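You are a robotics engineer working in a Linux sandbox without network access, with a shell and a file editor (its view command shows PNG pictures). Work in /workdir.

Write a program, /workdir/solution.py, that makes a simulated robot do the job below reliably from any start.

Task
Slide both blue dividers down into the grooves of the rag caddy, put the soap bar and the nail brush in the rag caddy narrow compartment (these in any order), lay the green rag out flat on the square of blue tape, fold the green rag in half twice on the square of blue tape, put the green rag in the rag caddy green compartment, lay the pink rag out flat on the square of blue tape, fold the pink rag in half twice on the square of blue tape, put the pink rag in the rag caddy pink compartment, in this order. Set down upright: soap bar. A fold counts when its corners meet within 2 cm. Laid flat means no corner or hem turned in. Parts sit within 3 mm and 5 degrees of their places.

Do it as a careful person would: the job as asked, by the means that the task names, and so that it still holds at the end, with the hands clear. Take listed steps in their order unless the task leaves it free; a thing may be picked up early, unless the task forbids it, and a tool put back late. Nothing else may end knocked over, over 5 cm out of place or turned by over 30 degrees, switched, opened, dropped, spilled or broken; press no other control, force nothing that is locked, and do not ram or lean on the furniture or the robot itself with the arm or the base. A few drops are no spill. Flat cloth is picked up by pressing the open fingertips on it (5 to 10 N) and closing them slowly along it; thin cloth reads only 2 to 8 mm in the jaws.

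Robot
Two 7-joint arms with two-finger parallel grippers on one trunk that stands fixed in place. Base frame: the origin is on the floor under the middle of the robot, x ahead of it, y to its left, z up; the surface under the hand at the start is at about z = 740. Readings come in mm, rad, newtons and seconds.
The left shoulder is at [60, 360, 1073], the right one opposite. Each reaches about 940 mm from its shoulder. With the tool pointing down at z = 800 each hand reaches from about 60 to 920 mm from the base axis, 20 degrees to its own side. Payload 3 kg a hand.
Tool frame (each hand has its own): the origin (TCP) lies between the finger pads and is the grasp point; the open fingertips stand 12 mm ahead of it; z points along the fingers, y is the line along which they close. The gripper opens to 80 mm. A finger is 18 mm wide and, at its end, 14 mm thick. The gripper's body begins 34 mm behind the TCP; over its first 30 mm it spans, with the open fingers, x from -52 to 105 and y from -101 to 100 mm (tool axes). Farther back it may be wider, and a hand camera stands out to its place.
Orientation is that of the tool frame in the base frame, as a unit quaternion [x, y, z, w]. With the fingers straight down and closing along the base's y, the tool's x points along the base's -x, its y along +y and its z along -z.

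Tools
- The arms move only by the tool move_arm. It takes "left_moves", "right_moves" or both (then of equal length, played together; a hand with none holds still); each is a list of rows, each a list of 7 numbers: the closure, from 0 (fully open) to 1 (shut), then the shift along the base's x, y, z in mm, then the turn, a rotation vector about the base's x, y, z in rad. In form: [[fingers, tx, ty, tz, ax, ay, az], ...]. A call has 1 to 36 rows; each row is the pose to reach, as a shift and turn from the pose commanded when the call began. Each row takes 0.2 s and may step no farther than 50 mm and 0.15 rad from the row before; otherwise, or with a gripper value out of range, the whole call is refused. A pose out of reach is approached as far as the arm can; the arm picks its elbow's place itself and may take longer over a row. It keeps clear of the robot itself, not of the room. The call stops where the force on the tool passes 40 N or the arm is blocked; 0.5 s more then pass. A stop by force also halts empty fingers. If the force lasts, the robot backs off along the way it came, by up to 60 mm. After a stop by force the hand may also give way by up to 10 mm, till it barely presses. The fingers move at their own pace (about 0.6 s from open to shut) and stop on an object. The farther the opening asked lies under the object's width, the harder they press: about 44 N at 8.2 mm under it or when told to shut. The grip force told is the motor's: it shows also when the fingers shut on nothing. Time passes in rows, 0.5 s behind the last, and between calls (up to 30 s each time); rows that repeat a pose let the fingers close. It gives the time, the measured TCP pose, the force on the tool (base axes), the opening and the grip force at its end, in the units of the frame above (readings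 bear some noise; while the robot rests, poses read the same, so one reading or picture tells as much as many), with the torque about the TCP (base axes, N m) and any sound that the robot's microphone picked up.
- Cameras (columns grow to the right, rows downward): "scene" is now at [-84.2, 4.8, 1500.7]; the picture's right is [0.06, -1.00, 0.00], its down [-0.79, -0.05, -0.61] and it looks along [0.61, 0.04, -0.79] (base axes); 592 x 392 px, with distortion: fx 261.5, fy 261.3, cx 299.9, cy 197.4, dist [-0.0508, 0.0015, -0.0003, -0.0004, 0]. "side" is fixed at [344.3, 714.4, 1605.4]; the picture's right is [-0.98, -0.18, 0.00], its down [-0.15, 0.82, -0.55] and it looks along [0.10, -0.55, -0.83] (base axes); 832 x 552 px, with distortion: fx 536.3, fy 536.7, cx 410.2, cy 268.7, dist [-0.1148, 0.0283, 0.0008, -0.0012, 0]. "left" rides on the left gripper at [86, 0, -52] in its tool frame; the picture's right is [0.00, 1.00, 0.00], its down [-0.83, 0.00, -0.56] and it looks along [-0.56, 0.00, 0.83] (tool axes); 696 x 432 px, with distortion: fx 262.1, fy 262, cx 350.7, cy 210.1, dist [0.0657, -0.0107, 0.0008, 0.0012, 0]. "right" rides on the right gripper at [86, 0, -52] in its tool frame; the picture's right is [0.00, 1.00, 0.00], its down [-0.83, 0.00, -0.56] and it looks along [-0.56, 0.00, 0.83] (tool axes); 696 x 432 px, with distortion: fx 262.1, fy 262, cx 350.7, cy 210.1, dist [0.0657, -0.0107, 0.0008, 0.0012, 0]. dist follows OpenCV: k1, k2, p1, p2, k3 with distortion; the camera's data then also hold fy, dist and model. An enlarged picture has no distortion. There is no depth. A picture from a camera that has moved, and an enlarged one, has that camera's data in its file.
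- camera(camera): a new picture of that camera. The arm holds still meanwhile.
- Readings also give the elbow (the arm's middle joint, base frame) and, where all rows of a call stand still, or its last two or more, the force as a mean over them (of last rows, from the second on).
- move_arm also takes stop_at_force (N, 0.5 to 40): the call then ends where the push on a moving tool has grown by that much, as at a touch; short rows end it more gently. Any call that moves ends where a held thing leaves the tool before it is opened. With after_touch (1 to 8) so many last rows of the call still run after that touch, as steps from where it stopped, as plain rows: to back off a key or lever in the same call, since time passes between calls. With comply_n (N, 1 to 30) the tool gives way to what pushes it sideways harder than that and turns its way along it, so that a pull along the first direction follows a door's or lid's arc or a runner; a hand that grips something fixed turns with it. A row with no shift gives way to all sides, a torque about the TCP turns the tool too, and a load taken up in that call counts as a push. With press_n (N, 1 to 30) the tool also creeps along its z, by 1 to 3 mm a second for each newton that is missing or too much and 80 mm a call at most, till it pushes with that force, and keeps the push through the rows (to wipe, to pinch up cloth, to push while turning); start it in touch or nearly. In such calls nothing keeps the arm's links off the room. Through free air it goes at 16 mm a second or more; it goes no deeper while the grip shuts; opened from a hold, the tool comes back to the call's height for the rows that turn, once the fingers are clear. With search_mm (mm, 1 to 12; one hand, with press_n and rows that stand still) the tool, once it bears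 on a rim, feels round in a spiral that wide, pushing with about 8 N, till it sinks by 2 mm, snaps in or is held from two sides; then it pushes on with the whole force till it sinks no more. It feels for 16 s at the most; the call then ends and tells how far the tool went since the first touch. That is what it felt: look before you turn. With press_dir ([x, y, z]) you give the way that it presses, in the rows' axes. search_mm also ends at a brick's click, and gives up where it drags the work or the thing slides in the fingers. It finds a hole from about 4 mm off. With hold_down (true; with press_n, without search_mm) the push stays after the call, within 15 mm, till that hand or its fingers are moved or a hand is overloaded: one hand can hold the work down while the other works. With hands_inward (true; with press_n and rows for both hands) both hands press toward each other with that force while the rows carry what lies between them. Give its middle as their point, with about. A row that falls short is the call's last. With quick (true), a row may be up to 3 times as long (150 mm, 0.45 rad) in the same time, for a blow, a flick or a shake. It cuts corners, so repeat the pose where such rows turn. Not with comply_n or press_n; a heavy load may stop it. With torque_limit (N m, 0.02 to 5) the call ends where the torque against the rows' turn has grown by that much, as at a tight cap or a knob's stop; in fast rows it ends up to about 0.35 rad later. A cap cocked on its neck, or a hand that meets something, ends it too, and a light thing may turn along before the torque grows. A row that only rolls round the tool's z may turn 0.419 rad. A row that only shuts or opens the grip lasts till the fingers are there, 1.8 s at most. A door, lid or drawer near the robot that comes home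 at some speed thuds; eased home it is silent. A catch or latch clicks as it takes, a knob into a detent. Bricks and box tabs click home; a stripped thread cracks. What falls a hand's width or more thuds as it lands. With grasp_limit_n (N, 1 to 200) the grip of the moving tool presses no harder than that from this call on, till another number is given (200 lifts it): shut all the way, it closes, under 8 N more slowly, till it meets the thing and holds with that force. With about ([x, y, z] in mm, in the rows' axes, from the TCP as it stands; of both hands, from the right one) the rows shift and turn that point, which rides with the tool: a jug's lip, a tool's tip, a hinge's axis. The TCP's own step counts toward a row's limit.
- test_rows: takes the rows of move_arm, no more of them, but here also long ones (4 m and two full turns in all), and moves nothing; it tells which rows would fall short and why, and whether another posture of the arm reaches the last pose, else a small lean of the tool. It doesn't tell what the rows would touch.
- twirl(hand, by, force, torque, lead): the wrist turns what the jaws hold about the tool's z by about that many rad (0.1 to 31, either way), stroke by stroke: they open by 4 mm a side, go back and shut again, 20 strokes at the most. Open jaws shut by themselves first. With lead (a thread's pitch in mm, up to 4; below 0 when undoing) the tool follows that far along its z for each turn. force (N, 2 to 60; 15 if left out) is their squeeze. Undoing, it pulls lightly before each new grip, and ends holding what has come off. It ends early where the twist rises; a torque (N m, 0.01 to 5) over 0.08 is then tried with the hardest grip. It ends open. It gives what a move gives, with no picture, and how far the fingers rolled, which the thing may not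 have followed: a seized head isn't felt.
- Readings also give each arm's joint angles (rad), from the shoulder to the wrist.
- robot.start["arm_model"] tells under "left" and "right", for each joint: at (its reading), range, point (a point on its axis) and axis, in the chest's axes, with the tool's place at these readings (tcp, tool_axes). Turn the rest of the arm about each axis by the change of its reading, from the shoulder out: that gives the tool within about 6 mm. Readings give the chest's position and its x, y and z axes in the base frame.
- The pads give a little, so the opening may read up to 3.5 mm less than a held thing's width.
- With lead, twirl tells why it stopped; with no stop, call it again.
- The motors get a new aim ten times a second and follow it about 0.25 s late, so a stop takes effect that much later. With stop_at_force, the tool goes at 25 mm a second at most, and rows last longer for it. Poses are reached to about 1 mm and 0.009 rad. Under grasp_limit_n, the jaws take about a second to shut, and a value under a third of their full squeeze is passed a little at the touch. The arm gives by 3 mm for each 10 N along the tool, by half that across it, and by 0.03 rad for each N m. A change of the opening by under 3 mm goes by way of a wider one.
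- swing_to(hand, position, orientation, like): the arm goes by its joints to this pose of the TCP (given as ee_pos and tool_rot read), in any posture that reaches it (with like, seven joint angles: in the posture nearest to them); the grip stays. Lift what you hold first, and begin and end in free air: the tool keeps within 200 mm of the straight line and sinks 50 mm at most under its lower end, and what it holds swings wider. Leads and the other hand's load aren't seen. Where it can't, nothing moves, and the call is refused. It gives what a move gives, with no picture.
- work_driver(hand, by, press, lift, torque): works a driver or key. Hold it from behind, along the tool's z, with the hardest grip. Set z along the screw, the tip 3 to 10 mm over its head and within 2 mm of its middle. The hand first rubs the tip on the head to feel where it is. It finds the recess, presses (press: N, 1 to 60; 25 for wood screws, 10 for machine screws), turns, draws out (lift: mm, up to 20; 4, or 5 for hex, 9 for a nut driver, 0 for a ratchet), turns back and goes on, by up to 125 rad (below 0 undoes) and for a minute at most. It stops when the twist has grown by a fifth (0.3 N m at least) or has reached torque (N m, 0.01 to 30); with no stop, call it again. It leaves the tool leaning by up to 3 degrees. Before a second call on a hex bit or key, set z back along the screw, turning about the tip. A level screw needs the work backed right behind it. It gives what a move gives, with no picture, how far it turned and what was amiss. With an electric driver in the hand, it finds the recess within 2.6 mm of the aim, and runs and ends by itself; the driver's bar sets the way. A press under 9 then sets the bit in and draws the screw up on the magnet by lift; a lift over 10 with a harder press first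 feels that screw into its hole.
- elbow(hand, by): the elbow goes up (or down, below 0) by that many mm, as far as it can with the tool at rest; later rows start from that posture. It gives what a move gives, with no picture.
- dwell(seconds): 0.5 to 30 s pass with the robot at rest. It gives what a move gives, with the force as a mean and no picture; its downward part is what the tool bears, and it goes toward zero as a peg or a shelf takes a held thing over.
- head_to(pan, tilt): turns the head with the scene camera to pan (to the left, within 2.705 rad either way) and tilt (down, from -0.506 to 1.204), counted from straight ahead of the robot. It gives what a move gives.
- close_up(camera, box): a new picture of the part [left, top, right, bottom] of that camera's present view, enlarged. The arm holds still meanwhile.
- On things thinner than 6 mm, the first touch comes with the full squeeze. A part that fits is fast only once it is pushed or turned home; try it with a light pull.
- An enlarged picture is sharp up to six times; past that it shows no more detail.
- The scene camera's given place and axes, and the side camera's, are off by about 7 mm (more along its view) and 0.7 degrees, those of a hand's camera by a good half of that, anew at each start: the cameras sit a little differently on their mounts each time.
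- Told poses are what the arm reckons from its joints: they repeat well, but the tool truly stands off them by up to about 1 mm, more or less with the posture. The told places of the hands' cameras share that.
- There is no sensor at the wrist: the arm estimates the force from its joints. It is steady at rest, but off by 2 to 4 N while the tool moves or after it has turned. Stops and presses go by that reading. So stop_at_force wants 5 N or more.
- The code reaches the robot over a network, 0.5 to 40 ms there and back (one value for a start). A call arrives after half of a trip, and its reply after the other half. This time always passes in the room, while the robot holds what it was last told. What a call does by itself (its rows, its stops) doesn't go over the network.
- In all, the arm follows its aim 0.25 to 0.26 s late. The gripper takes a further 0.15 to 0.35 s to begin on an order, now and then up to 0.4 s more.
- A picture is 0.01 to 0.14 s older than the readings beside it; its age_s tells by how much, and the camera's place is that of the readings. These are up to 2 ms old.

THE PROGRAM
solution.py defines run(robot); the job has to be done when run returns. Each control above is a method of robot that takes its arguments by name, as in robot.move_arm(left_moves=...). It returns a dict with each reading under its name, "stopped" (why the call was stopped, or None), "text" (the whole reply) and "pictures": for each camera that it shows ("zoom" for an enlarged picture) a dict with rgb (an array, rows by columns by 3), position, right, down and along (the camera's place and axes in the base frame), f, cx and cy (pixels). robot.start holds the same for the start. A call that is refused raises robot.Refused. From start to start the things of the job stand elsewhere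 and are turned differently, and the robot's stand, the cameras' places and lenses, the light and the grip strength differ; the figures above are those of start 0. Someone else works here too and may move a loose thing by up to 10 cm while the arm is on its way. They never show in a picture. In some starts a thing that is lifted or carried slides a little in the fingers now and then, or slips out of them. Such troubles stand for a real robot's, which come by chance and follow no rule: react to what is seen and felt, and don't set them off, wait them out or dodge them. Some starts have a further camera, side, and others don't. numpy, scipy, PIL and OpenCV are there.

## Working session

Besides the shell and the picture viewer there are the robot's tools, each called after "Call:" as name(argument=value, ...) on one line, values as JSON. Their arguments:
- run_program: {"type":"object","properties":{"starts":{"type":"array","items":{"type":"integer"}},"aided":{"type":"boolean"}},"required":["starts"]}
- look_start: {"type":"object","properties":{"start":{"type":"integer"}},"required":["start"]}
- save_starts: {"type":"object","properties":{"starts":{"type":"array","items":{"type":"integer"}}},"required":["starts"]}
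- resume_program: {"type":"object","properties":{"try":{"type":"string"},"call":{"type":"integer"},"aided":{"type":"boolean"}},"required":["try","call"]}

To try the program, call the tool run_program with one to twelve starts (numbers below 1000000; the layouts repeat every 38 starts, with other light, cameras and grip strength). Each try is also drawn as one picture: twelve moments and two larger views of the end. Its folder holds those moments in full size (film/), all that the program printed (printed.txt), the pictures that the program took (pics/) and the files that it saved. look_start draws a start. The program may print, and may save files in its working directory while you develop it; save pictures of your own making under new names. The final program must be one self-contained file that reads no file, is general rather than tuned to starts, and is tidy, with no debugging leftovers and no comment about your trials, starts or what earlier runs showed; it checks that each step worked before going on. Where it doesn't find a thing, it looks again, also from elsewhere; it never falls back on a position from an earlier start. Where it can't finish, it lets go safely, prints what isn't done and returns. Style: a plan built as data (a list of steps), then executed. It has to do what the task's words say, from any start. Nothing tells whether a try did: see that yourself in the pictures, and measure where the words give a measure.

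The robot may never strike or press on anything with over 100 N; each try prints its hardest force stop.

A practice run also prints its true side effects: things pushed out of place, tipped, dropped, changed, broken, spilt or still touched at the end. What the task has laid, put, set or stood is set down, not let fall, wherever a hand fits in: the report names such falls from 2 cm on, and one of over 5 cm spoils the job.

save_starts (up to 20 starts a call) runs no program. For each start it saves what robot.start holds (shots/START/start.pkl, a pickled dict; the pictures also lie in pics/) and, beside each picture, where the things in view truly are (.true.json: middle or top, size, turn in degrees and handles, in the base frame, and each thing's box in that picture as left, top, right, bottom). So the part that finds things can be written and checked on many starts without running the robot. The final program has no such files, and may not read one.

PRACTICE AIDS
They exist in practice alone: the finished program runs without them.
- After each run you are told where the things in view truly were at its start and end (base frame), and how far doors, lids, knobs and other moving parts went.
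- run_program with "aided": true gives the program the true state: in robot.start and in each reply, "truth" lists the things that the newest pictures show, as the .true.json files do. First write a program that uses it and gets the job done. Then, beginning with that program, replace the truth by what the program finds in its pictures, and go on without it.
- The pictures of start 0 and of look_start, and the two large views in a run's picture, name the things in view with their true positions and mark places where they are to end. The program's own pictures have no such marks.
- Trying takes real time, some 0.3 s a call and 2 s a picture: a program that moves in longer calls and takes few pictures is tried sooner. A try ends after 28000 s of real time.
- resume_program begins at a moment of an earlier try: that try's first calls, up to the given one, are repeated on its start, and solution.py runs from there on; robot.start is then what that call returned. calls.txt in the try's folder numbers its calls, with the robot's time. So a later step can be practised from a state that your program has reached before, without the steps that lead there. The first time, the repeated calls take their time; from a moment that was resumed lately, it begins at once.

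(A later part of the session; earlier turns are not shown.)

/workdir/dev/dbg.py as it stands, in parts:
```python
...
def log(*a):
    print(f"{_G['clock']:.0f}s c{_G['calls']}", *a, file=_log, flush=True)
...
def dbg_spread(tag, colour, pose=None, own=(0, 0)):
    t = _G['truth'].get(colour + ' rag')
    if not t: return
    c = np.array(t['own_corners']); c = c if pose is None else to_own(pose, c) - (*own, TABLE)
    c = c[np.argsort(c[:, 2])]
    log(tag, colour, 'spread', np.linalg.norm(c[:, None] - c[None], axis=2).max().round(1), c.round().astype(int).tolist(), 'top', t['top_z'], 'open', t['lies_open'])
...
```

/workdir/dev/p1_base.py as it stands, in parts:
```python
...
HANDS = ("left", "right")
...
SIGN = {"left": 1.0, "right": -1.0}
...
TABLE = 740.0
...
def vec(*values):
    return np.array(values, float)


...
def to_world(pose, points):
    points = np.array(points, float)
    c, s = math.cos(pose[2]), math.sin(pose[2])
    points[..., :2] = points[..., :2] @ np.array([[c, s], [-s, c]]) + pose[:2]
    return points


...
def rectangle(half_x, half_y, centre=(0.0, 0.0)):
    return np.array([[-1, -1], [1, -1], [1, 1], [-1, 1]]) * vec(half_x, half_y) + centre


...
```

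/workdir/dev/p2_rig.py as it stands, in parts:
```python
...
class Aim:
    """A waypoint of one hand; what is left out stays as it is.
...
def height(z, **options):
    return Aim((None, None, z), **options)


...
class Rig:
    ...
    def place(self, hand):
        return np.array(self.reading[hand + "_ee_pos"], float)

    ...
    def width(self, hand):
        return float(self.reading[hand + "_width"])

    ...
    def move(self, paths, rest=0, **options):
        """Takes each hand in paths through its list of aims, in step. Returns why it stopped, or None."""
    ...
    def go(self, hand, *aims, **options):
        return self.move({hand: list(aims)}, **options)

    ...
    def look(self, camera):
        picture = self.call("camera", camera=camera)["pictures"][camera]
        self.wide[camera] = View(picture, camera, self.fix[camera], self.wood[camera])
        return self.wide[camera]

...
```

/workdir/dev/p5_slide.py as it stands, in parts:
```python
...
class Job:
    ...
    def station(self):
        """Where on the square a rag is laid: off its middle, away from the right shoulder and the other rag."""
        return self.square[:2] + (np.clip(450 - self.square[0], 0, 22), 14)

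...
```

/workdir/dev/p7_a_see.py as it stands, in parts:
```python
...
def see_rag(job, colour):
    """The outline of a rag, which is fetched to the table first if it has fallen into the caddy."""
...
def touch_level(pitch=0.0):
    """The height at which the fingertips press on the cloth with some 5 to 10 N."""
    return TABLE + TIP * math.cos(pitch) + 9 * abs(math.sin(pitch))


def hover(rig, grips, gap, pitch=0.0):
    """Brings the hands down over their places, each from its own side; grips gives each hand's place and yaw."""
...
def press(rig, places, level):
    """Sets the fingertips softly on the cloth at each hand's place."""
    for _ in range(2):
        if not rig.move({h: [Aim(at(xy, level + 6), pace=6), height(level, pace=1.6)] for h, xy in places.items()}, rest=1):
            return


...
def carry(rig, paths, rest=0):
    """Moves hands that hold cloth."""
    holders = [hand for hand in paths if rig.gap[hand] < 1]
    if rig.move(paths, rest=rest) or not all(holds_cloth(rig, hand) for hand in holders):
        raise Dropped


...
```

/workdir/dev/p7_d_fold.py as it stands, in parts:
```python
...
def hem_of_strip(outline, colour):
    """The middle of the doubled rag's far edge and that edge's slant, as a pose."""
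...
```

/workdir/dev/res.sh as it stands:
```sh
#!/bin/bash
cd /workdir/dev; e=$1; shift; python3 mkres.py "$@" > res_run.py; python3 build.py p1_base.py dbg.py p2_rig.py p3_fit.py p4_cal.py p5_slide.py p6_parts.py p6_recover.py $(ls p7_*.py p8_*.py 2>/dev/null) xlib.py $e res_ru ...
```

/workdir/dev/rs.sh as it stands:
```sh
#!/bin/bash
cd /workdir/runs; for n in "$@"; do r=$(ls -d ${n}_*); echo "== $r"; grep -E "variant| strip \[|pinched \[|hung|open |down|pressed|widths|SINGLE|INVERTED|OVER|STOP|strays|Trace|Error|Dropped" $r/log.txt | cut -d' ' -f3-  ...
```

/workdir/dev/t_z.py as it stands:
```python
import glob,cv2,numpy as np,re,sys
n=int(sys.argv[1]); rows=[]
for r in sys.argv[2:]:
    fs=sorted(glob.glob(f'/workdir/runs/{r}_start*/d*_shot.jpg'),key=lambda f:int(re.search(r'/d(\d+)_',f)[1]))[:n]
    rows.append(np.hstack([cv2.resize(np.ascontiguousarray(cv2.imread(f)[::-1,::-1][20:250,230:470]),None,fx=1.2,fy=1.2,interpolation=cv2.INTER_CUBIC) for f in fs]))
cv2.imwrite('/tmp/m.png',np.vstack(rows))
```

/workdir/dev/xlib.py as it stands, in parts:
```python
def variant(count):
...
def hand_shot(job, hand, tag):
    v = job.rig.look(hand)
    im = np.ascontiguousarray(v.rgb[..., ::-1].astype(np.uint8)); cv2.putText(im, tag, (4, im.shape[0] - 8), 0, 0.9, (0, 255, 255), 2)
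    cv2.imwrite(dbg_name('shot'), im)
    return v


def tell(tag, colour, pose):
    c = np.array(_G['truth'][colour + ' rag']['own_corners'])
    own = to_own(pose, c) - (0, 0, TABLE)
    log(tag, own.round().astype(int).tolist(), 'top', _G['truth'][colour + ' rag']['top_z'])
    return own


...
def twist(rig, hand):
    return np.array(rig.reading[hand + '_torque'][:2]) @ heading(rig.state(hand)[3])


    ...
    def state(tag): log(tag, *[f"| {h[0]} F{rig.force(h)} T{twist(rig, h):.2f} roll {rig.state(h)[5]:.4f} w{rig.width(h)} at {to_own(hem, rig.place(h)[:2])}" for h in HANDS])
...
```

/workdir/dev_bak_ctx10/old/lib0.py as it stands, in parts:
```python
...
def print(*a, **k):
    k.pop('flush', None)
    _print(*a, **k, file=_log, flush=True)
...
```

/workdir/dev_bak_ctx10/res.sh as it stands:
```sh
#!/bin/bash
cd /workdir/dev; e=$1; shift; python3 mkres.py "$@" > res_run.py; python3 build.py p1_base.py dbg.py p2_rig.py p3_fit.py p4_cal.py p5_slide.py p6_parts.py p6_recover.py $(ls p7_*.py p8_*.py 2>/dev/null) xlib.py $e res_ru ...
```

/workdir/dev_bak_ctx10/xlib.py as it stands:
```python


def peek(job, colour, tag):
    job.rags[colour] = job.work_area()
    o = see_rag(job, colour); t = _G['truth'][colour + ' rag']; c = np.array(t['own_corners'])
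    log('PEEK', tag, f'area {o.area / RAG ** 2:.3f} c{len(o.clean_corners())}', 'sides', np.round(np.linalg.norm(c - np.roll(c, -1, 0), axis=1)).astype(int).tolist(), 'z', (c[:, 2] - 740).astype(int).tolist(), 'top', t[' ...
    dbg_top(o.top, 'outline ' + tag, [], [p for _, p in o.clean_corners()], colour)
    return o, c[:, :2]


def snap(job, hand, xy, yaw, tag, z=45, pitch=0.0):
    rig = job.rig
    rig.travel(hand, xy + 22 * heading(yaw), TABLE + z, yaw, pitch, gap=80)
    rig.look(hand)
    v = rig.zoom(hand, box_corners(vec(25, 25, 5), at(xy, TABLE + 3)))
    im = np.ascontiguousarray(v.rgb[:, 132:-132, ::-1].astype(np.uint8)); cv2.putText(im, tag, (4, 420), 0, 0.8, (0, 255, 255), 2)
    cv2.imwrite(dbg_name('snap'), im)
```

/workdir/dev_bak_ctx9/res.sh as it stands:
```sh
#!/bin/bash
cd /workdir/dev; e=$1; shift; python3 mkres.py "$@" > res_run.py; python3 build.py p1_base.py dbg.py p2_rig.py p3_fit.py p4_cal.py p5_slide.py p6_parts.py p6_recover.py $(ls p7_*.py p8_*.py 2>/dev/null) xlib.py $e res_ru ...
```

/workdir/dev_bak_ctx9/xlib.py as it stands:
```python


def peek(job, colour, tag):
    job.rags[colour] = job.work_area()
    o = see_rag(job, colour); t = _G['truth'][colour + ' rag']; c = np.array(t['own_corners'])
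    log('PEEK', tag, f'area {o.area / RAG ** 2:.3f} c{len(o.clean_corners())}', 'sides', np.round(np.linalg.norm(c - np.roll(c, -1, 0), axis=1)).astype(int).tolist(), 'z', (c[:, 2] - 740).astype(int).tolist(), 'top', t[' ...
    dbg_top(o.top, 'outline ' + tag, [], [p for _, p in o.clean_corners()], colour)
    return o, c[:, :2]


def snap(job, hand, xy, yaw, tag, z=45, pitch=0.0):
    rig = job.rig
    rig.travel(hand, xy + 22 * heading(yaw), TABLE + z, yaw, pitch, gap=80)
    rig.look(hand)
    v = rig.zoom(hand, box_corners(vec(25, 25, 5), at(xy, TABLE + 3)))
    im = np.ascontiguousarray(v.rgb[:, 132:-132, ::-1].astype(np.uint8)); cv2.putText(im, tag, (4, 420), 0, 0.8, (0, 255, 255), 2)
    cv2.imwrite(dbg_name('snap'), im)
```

Call:
resume_program(try="045_start2", call=174, aided=true)

```text
start 2: the program ran to its end; ended at 378 s after 22 calls; force stops 0; side effects: none; picture: runs/089_start2/film.png
truly, at the start (base frame, mm): rag caddy middle [420.0, 228.0, 760.0], turned 179.0 degrees; divider middle [660.0, -221.0, 769.0], turned 40.0 degrees; divider middle [631.0, -188.0, 769.0], turned 40.0 degrees; soap bar middle [747.0, -119.0, 764.0], turned 130.0 degrees; rag caddy narrow compartment top [417.0, 54.0, 746.0], turned 179.0 degrees; nail brush middle [796.0, -77.0, 764.0], turned 130.0 degrees; green rag middle [353.0, -435.0, 758.0], its own corners [[291.0, -530.0, 741.0], [336.0, -447.0, 741.0], [355.0, -308.0, 741.0], [341.0, -489.0, 771.0]], 27% lying open; square of blue tape top [440.0, -140.0, 740.0], turned -90.0 degrees; rag caddy green compartment top [422.0, 337.0, 746.0], turned 179.0 degrees; pink rag middle [575.0, -434.0, 759.0], its own corners [[623.0, -445.0, 741.0], [584.0, -342.0, 750.0], [528.0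, -341.0, 741.0], [549.0, -554.0, 741.0]], 34% lying open; rag caddy pink compartment top [419.0, 163.0, 746.0], turned 179.0 degrees; divider board middle [695.0, -163.0, 750.0], turned 40.0 degrees
truly, at the end (base frame, mm): rag caddy middle [459.0, 327.0, 760.0], turned 179.0 degrees; divider middle [799.0, -360.0, 769.0], turned 41.0 degrees; divider middle [771.0, -327.0, 769.0], turned 41.0 degrees; soap bar middle [887.0, -258.0, 764.0], turned 131.0 degrees; rag caddy narrow compartment top [457.0, 154.0, 746.0], turned 179.0 degrees; nail brush middle [935.0, -216.0, 764.0], turned 131.0 degrees; green rag middle [436.0, -68.0, 745.0], its own corners [[503.0, -128.0, 741.0], [496.0, -133.0, 741.0], [490.0, -135.0, 746.0], [508.0, -118.0, 748.0]], 26% lying open; square of blue tape top [440.0, -140.0, 740.0], turned -90.0 degrees; rag caddy green compartment top [460.0, 436.0, 746.0], turned 179.0 degrees; pink rag middle [575.0, -434.0, 759.0], its own corners [[623.0, -445.0, 741.0], [584.0, -342.0, 750.0], [528.0, -341.0, 741.0], [549.0, -554.0, 741.0]], 34% lying open; rag caddy pink compartment top [458.0, 263.0, 746.0], turned 179.0 degrees
```

```bash
cd /workdir/dev; ./rs.sh 087 088 089 | grep -v "pressed\|strip\|widths |"; python3 t_z.py 3 087 088 089
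```

```text
== 087_start2
variant {'seed': (30,0,2.5),'off': (-3,-3)}
widths seed [2.7,2.9]
open seeded [[3,124,6],[-9,130,7],[-15,-134,1],[-1,-126,6]] top 765.0
pinched [[4,95,7],[-6,98,6],[-21,-108,1],[-4,-97,7]] top 772.0
hung [[-9,-2,15],[-18,-4,14],[-27,-17,16],[-9,-25,33]] top 888.0
open [[-10,21,1],[-16,17,1],[-23,16,6],[-5,30,9]] top 770.0
INVERTED green spread 23.0 [[494,-133,741],[488,-137,741],[481,-138,746],[499,-124,749]] top 770.0 open 0.27
== 088_start2
variant {'seed': (30,0,2.5),'off': (3,3)}
widths seed [1.9,6.5]
open seeded [[4,123,5],[-7,129,6],[-23,-133,1],[-8,-114,6]] top 764.0
pinched [[5,84,4],[-11,93,7],[-21,-99,1],[-5,-78,7]] top 779.0
hung [[9,7,50],[-27,6,21],[-34,-25,15],[-26,-34,26]] top 894.0
   strays left 13 of 14 (array([ 256.7, 195.9,1275.8]),np.float64(61.058927457945245)) [-2.54,-0.65,3.43,2.55,0.18,-0.67,0.69] now -58.0
   strays left 0 of 1 (array([ -35.9,  77.4,1205.9]),np.float64(-217.1012524175225)) [-1.0,-1.01,2.12,2.36,2.42,0.61,-0.67] now -217.0
open [[6,58,1],[-31,23,1],[-39,15,1],[-29,19,10]] top 771.0
INVERTED green spread 62.2 [[510,-96,741],[473,-131,741],[465,-139,741],[475,-135,750]] top 771.0 open 0.28
== 089_start2
variant {'seed': (30,9,2.5),'off': (-3,-3)}
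   STOP in row 1 (left hand): the held thing left the tool; the commanded p
widths seed [8.4,9.9]
open seeded [[2,128,7],[-7,132,6],[-13,-131,1],[0,-125,6]] top 765.0
pinched [[7,96,6],[-1,99,6],[-12,-104,1],[2,-96,8]] top 771.0
hung [[1,-3,19],[-10,-4,16],[-20,-16,17],[-3,-24,35]] top 889.0
open [[-1,26,1],[-8,21,1],[-14,19,6],[4,36,8]] top 774.0
INVERTED green spread 24.8 [[503,-128,741],[496,-133,741],[490,-135,746],[508,-118,748]] top 774.0 open 0.26
```

View /tmp/m.png

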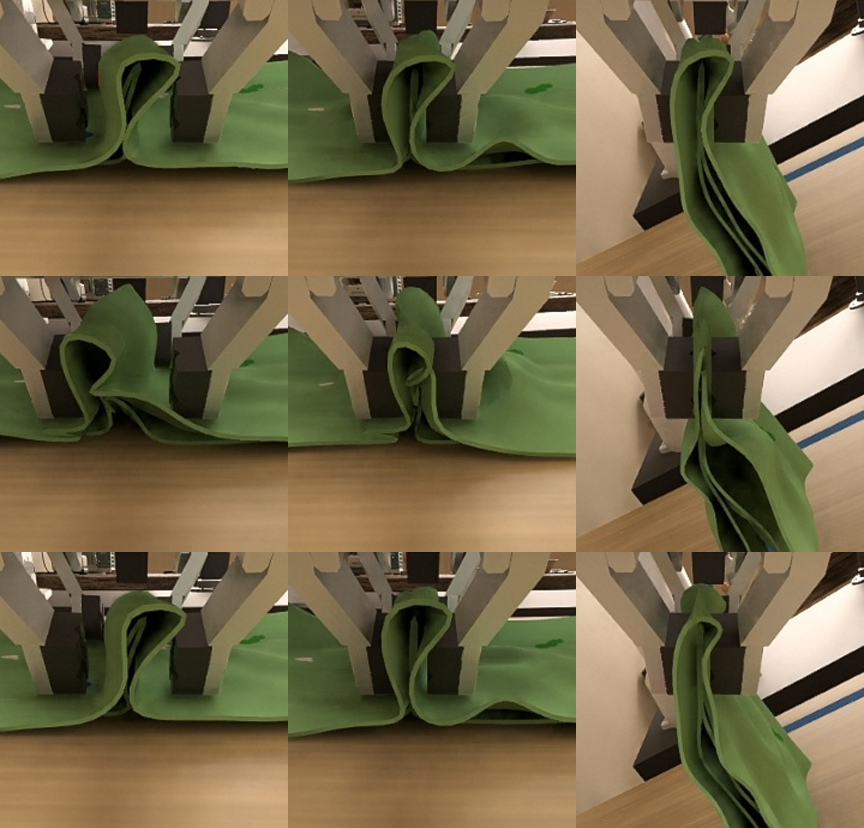

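```bash
cd /workdir/dev; cat >> xlib.py <<'E'


def inv4(job, colour, push=3.5, off=0, pre=0.5, insets=(-114.0, -24.0), end=(125, 34), gain=0.04, half=28, rise=3, lead=None, seed=None):
    rig, hem = job.rig, hem_of_strip(job.outline, colour)
    insets = dict(zip(HANDS, insets))
    yaws = {"left": 0.0, "right": math.pi}
    grips = {h: (to_world(hem, vec(insets[h], off)), yaws[h] + hem[2]) for h in HANDS}
    level = touch_level(-0.38)
    def bear(hands, push):
        press(rig, {h: grips[h][0] for h in hands}, level - push)
        rig.move({h: [Aim(roll=rig.state(h)[5] + gain * twist(rig, h))] for h in hands}, rest=1)
    hover(rig, grips, seed[0] if seed else 80, -0.38)
    if seed:
        bear(HANDS, 2.5)
        rig.move({h: [Aim(gap=0)] for h in HANDS}); log('widths seed', [rig.width(h) for h in HANDS])
        rig.move({h: [Aim(gap=seed[1])] for h in HANDS})
        rig.move({h: [height(level + 14, pace=8), Aim(gap=80)] for h in HANDS}, rest=2)
        bear(HANDS, push)
    else:
        bear(['left'], push)
        rig.go('left', Aim(gap=lead))
        bear(['right'], push)
    hand_shot(job, 'right', 'seeded'); tell('open seeded', colour, hem)
    rig.move({h: [Aim(gap=half)] for h in HANDS})
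    hand_shot(job, 'right', 'half')
    rig.move({h: [height(rig.place(h)[2] + push + rise, pace=3), Aim()] for h in HANDS})
    rig.move({h: [Aim(gap=0)] for h in HANDS}); log('widths', [rig.width(h) for h in HANDS])
    hand_shot(job, 'right', 'pinched'); tell('pinched', colour, hem)
    y = job.square[1] - 15; top = 138
    ramp = ((-130, top - 14, pre), (20, top - 46, pre), (80, 64, pre), (*end, pre))
    carry(rig, {h: [height(TABLE + 60, pace=25), height(TABLE + top, pace=35),
                    Aim((hem[0] + insets[h], y - 130, None), yaws[h], roll=-SIGN[h] * pre, pace=30), Aim(rows=2)] +
                   [Aim((None, y + dy, TABLE + dz), roll=-SIGN[h] * roll, pace=25) for dy, dz, roll in ramp] for h in HANDS})
    rig.move({h: [Aim(gap=24)] for h in HANDS})
    rig.move({h: [Aim((None, y + end[0] + 40, TABLE + 55), pace=12), height(TABLE + 90, roll=0, pace=20)] for h in HANDS})
    rig.look('right'); tell('open', colour, vec(hem[0], y, 0))
    dbg_spread('INVERTED', colour)
E
cat > x2.py <<'E'

def exp(job, tag):
    colour = 'green'
    options = [dict(lead=50, off=-2), dict(seed=(30, 46), off=-2), dict(lead=30, off=2)][variant(3)]
    log('variant', options)
    job.rags[colour] = rectangle(90, 150, job.station()); job.outline = see_rag(job, colour)
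    inv4(job, colour, **options)
E
echo 0 > counter; ./res.sh x2.py 045:2:174
```

```text
3103 lines
```

Call:
resume_program(try="045_start2", call=174, aided=true)

```text
start 2: the program ran to its end; ended at 372 s after 18 calls; force stops 0; side effects: none; picture: runs/090_start2/film.png
truly, at the start (base frame, mm): rag caddy middle [420.0, 228.0, 760.0], turned 179.0 degrees; divider middle [660.0, -221.0, 769.0], turned 40.0 degrees; divider middle [631.0, -188.0, 769.0], turned 40.0 degrees; soap bar middle [747.0, -119.0, 764.0], turned 130.0 degrees; rag caddy narrow compartment top [417.0, 54.0, 746.0], turned 179.0 degrees; nail brush middle [796.0, -77.0, 764.0], turned 130.0 degrees; green rag middle [353.0, -435.0, 758.0], its own corners [[291.0, -530.0, 741.0], [336.0, -447.0, 741.0], [355.0, -308.0, 741.0], [341.0, -489.0, 771.0]], 27% lying open; square of blue tape top [440.0, -140.0, 740.0], turned -90.0 degrees; rag caddy green compartment top [422.0, 337.0, 746.0], turned 179.0 degrees; pink rag middle [575.0, -434.0, 759.0], its own corners [[623.0, -445.0, 741.0], [584.0, -342.0, 750.0], [528.0, -341.0, 741.0], [549.0, -554.0, 741.0]], 34% lying open; rag caddy pink compartment top [419.0, 163.0, 746.0], turned 179.0 degrees; divider board middle [695.0, -163.0, 750.0], turned 40.0 degrees
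truly, at the end (base frame, mm): rag caddy middle [459.0, 327.0, 760.0], turned 179.0 degrees; divider middle [799.0, -360.0, 769.0], turned 41.0 degrees; divider middle [771.0, -327.0, 769.0], turned 41.0 degrees; soap bar middle [887.0, -258.0, 764.0], turned 131.0 degrees; rag caddy narrow compartment top [457.0, 154.0, 746.0], turned 179.0 degrees; nail brush middle [935.0, -216.0, 764.0], turned 131.0 degrees; green rag middle [439.0, -67.0, 748.0], its own corners [[515.0, -117.0, 741.0], [507.0, -123.0, 741.0], [490.0, -127.0, 746.0], [498.0, -126.0, 755.0]], 24% lying open; square of blue tape top [440.0, -140.0, 740.0], turned -90.0 degrees; rag caddy green compartment top [460.0, 436.0, 746.0], turned 179.0 degrees; pink rag middle [575.0, -434.0, 759.0], its own corners [[623.0, -445.0, 741.0], [584.0, -342.0, 750.0], [528.0, -341.0, 741.0], [549.0, -554.0, 741.0]], 34% lying open; rag caddy pink compartment top [458.0, 263.0, 746.0], turned 179.0 degrees
```

Call:
resume_program(try="045_start2", call=174, aided=true)

```text
start 2: the program ran to its end; ended at 383 s after 20 calls; force stops 0; side effects: none; picture: runs/091_start2/film.png
truly, at the start (base frame, mm): rag caddy middle [420.0, 228.0, 760.0], turned 179.0 degrees; divider middle [660.0, -221.0, 769.0], turned 40.0 degrees; divider middle [631.0, -188.0, 769.0], turned 40.0 degrees; soap bar middle [747.0, -119.0, 764.0], turned 130.0 degrees; rag caddy narrow compartment top [417.0, 54.0, 746.0], turned 179.0 degrees; nail brush middle [796.0, -77.0, 764.0], turned 130.0 degrees; green rag middle [353.0, -435.0, 758.0], its own corners [[291.0, -530.0, 741.0], [336.0, -447.0, 741.0], [355.0, -308.0, 741.0], [341.0, -489.0, 771.0]], 27% lying open; square of blue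 tape top [440.0, -140.0, 740.0], turned -90.0 degrees; rag caddy green compartment top [422.0, 337.0, 746.0], turned 179.0 degrees; pink rag middle [575.0, -434.0, 759.0], its own corners [[623.0, -445.0, 741.0], [584.0, -342.0, 750.0], [528.0, -341.0, 741.0], [549.0, -554.0, 741.0]], 34% lying open; rag caddy pink compartment top [419.0, 163.0, 746.0], turned 179.0 degrees; divider board middle [695.0, -163.0, 750.0], turned 40.0 degrees
truly, at the end (base frame, mm): rag caddy middle [459.0, 327.0, 760.0], turned 179.0 degrees; divider middle [799.0, -360.0, 769.0], turned 41.0 degrees; divider middle [771.0, -327.0, 769.0], turned 41.0 degrees; soap bar middle [887.0, -258.0, 764.0], turned 131.0 degrees; rag caddy narrow compartment top [457.0, 154.0, 746.0], turned 179.0 degrees; nail brush middle [935.0, -216.0, 764.0], turned 131.0 degrees; green rag middle [431.0, -64.0, 746.0], its own corners [[491.0, -132.0, 741.0], [481.0, -139.0, 741.0], [472.0, -141.0, 746.0], [485.0, -127.0, 752.0]], 27% lying open; square of blue tape top [440.0, -140.0, 740.0], turned -90.0 degrees; rag caddy green compartment top [460.0, 436.0, 746.0], turned 179.0 degrees; pink rag middle [575.0, -434.0, 759.0], its own corners [[623.0, -445.0, 741.0], [584.0, -342.0, 750.0], [528.0, -341.0, 741.0], [549.0, -554.0, 741.0]], 34% lying open; rag caddy pink compartment top [458.0, 263.0, 746.0], turned 179.0 degrees
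```

Call:
resume_program(try="045_start2", call=174, aided=true)

```text
start 2: the program ran to its end; ended at 370 s after 18 calls; force stops 0; side effects: none; picture: runs/092_start2/film.png
truly, at the start (base frame, mm): rag caddy middle [420.0, 228.0, 760.0], turned 179.0 degrees; divider middle [660.0, -221.0, 769.0], turned 40.0 degrees; divider middle [631.0, -188.0, 769.0], turned 40.0 degrees; soap bar middle [747.0, -119.0, 764.0], turned 130.0 degrees; rag caddy narrow compartment top [417.0, 54.0, 746.0], turned 179.0 degrees; nail brush middle [796.0, -77.0, 764.0], turned 130.0 degrees; green rag middle [353.0, -435.0, 758.0], its own corners [[291.0, -530.0, 741.0], [336.0, -447.0, 741.0], [355.0, -308.0, 741.0], [341.0, -489.0, 771.0]], 27% lying open; square of blue tape top [440.0, -140.0, 740.0], turned -90.0 degrees; rag caddy green compartment top [422.0, 337.0, 746.0], turned 179.0 degrees; pink rag middle [575.0, -434.0, 759.0], its own corners [[623.0, -445.0, 741.0], [584.0, -342.0, 750.0], [528.0, -341.0, 741.0], [549.0, -554.0, 741.0]], 34% lying open; rag caddy pink compartment top [419.0, 163.0, 746.0], turned 179.0 degrees; divider board middle [695.0, -163.0, 750.0], turned 40.0 degrees
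truly, at the end (base frame, mm): rag caddy middle [459.0, 327.0, 760.0], turned 179.0 degrees; divider middle [799.0, -360.0, 769.0], turned 41.0 degrees; divider middle [771.0, -327.0, 769.0], turned 41.0 degrees; soap bar middle [887.0, -258.0, 764.0], turned 131.0 degrees; rag caddy narrow compartment top [457.0, 154.0, 746.0], turned 179.0 degrees; nail brush middle [935.0, -216.0, 764.0], turned 131.0 degrees; green rag middle [432.0, -66.0, 747.0], its own corners [[493.0, -112.0, 741.0], [482.0, -120.0, 741.0], [495.0, -137.0, 741.0], [496.0, -143.0, 747.0]], 27% lying open; square of blue tape top [440.0, -140.0, 740.0], turned -90.0 degrees; rag caddy green compartment top [460.0, 436.0, 746.0], turned 179.0 degrees; pink rag middle [575.0, -434.0, 759.0], its own corners [[623.0, -445.0, 741.0], [584.0, -342.0, 750.0], [528.0, -341.0, 741.0], [549.0, -554.0, 741.0]], 34% lying open; rag caddy pink compartment top [458.0, 263.0, 746.0], turned 179.0 degrees
```

```bash
cd /workdir/dev; ./rs.sh 090 091 092 | grep -v "pressed\|strip\|widths |"; python3 t_z.py 3 090 091 092
```

```text
== 090_start2
variant {'lead': 50,'off': -2}
open seeded [[-11,128,8],[-17,126,5],[-22,-130,1],[-15,-132,8]] top 766.0
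widths [3.6,7.0]
pinched [[9,85,9],[2,86,6],[-11,-95,1],[-3,-96,8]] top 772.0
open [[11,37,1],[3,31,1],[-14,27,6],[-6,28,15]] top 776.0
INVERTED green spread 27.4 [[515,-117,741],[507,-123,741],[490,-127,746],[498,-126,755]] top 776.0 open 0.24
== 091_start2
variant {'seed': (30,46),'off': -2}
widths seed [4.4,3.4]
open seeded [[7,132,8],[-1,132,5],[-21,-128,1],[-15,-127,7]] top 762.0
widths [4.2,4.2]
pinched [[-1,103,8],[-8,103,5],[-27,-104,1],[-17,-96,8]] top 775.0
open [[-13,22,1],[-23,15,1],[-32,13,6],[-19,27,12]] top 777.0
INVERTED green spread 21.6 [[491,-132,741],[481,-139,741],[472,-141,746],[485,-127,752]] top 777.0 open 0.27
== 092_start2
variant {'lead': 30,'off': 2}
open seeded [[-19,125,8],[-25,124,6],[-33,-129,1],[-27,-131,9]] top 766.0
widths [3.6,11.0]
pinched [[-6,93,8],[-13,93,5],[-13,-102,1],[-6,-102,9]] top 770.0
open [[-11,42,1],[-22,34,1],[-9,17,1],[-8,11,7]] top 769.0
INVERTED green spread 31.7 [[493,-112,741],[482,-120,741],[495,-137,741],[496,-143,747]] top 769.0 open 0.27
```

View /tmp/m.png

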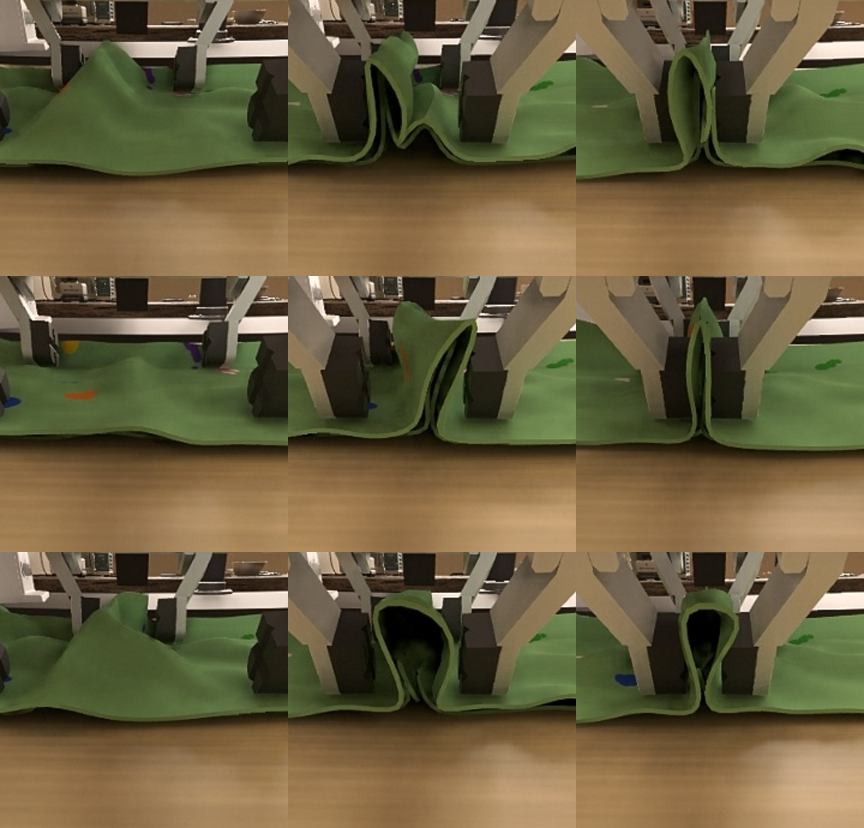

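```bash
cd /workdir/runs; grep -l "FUNNEL" */log.txt; ls 061_start2 060_start2 | head -40; ls 043_start42 | grep -i pack | head; grep -n "def dbg_pack" -A14 ../dev/dbg.py; grep -n "def dbg_spread" -A12 ../dev/dbg.py; grep -n "def dbg_strip" -A12 ../dev/dbg.py
```

```text
060_start2/log.txt
061_start2/log.txt
060_start2:
arms.txt
calls.txt
d01_shot.jpg
d02_shot.jpg
d03_shot.jpg
d04_shot.jpg
d05_shot.jpg
film
film.png
log.txt
pics
printed.txt
solution.py
states.pkl

061_start2:
arms.txt
calls.txt
d01_shot.jpg
d02_shot.jpg
d03_shot.jpg
d04_shot.jpg
d05_shot.jpg
film
film.png
log.txt
pics
printed.txt
solution.py
states.pkl
d14_pack.jpg
d14_pack.pkl
d15_pack.jpg
d15_pack.pkl
d16_pack.jpg
d16_pack.pkl
120:def dbg_pack(o, colour):
121-    ex, ey = o.extent(vec(1, 0)), o.extent(vec(0, 1))
122-    dbg_spread('FOLD2', colour, vec(ex[1], ey[0], 0))
123-    log('   pack', np.ptp(ex).round(1), np.ptp(ey).round(1), 'area', round(o.area / RAG ** 2, 3))
124-    dbg_top(o.top, 'pack', [], [], colour)
125-    pickle.dump(dict(rgb=o.top.rgb.astype(np.uint8), tint=o.top.tint.astype(np.float16), low=o.top.low, step=o.top.step, truth=_G['truth'].get(colour + ' rag'), colour=colour), open(f"d{_G['n']:02d}_pack.pkl", 'wb'))
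126-def dbg_drop(job, hold):
127-    if not _G.get('drops'): return
128-    rng = _G.setdefault('rng', np.random.default_rng(int(abs(job.rig.robot.start['left_ee_pos'][0] * 10))))
129-    _G.setdefault('which', [job.dividers[rng.integers(2)], (job.brush, job.soap)[rng.integers(2)]])
130-    part = hold.part
131-    if part not in _G['which']: return
132-    _G['which'].remove(part)
133-    hold.lift()
134-    own = (0, GROOVES[job.dividers.index(part)]) if part.half is DIVIDER else (0, NARROW)
106:def dbg_spread(tag, colour, pose=None, own=(0, 0)):
107-    t = _G['truth'].get(colour + ' rag')
108-    if not t: return
109-    c = np.array(t['own_corners']); c = c if pose is None else to_own(pose, c) - (*own, TABLE)
110-    c = c[np.argsort(c[:, 2])]
111-    log(tag, colour, 'spread', np.linalg.norm(c[:, None] - c[None], axis=2).max().round(1), c.round().astype(int).tolist(), 'top', t['top_z'], 'open', t['lies_open'])
112-def dbg_strip(o, colour, pose, own, sides):
113-    t = _G['truth'].get(colour + ' rag')
114-    if t:
115-        c = to_own(pose, np.array(t['own_corners'])) - (0, sides.mean(), TABLE); c = c[np.lexsort((c[:, 2], c[:, 1] > 0))]
116-        log('FOLD1 miss', c[1] - c[0], c[3] - c[2], 'corners', c.round().astype(int).tolist(), 'top', t['top_z'])
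117-    log('   strip slant', round(pose[2], 3), 'x', np.percentile(own[:, 0], (0.5, 99.5)), 'y', np.ptp(sides).round(1), 'area', round(o.area / RAG ** 2, 3))
118-    dbg_top(o.top, 'strip', [], [], colour)
112:def dbg_strip(o, colour, pose, own, sides):
113-    t = _G['truth'].get(colour + ' rag')
114-    if t:
115-        c = to_own(pose, np.array(t['own_corners'])) - (0, sides.mean(), TABLE); c = c[np.lexsort((c[:, 2], c[:, 1] > 0))]
116-        log('FOLD1 miss', c[1] - c[0], c[3] - c[2], 'corners', c.round().astype(int).tolist(), 'top', t['top_z'])
117-    log('   strip slant', round(pose[2], 3), 'x', np.percentile(own[:, 0], (0.5, 99.5)), 'y', np.ptp(sides).round(1), 'area', round(o.area / RAG ** 2, 3))
118-    dbg_top(o.top, 'strip', [], [], colour)
119-    pickle.dump(dict(rgb=o.top.rgb.astype(np.uint8), tint=o.top.tint.astype(np.float16), low=o.top.low, step=o.top.step, truth=t, colour=colour), open(f"d{_G['n']:02d}_strip.pkl", 'wb'))
120-def dbg_pack(o, colour):
121-    ex, ey = o.extent(vec(1, 0)), o.extent(vec(0, 1))
122-    dbg_spread('FOLD2', colour, vec(ex[1], ey[0], 0))
123-    log('   pack', np.ptp(ex).round(1), np.ptp(ey).round(1), 'area', round(o.area / RAG ** 2, 3))
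124-    dbg_top(o.top, 'pack', [], [], colour)
```

```bash
cd /workdir/runs; python3 - <<'E'
import glob,cv2,numpy as np
fs=sorted(glob.glob('043_start*/d*_pack.jpg'))
print(len(fs))
ims=[cv2.imread(f) for f in fs[:12]]
ims=[cv2.resize(im,(370,370)) for im in ims]
while len(ims)%4: ims.append(np.zeros_like(ims[0]))
cv2.imwrite('/tmp/m.png',np.vstack([np.hstack(ims[i:i+4]) for i in range(0,len(ims),4)]))
E
```

```text
23
```

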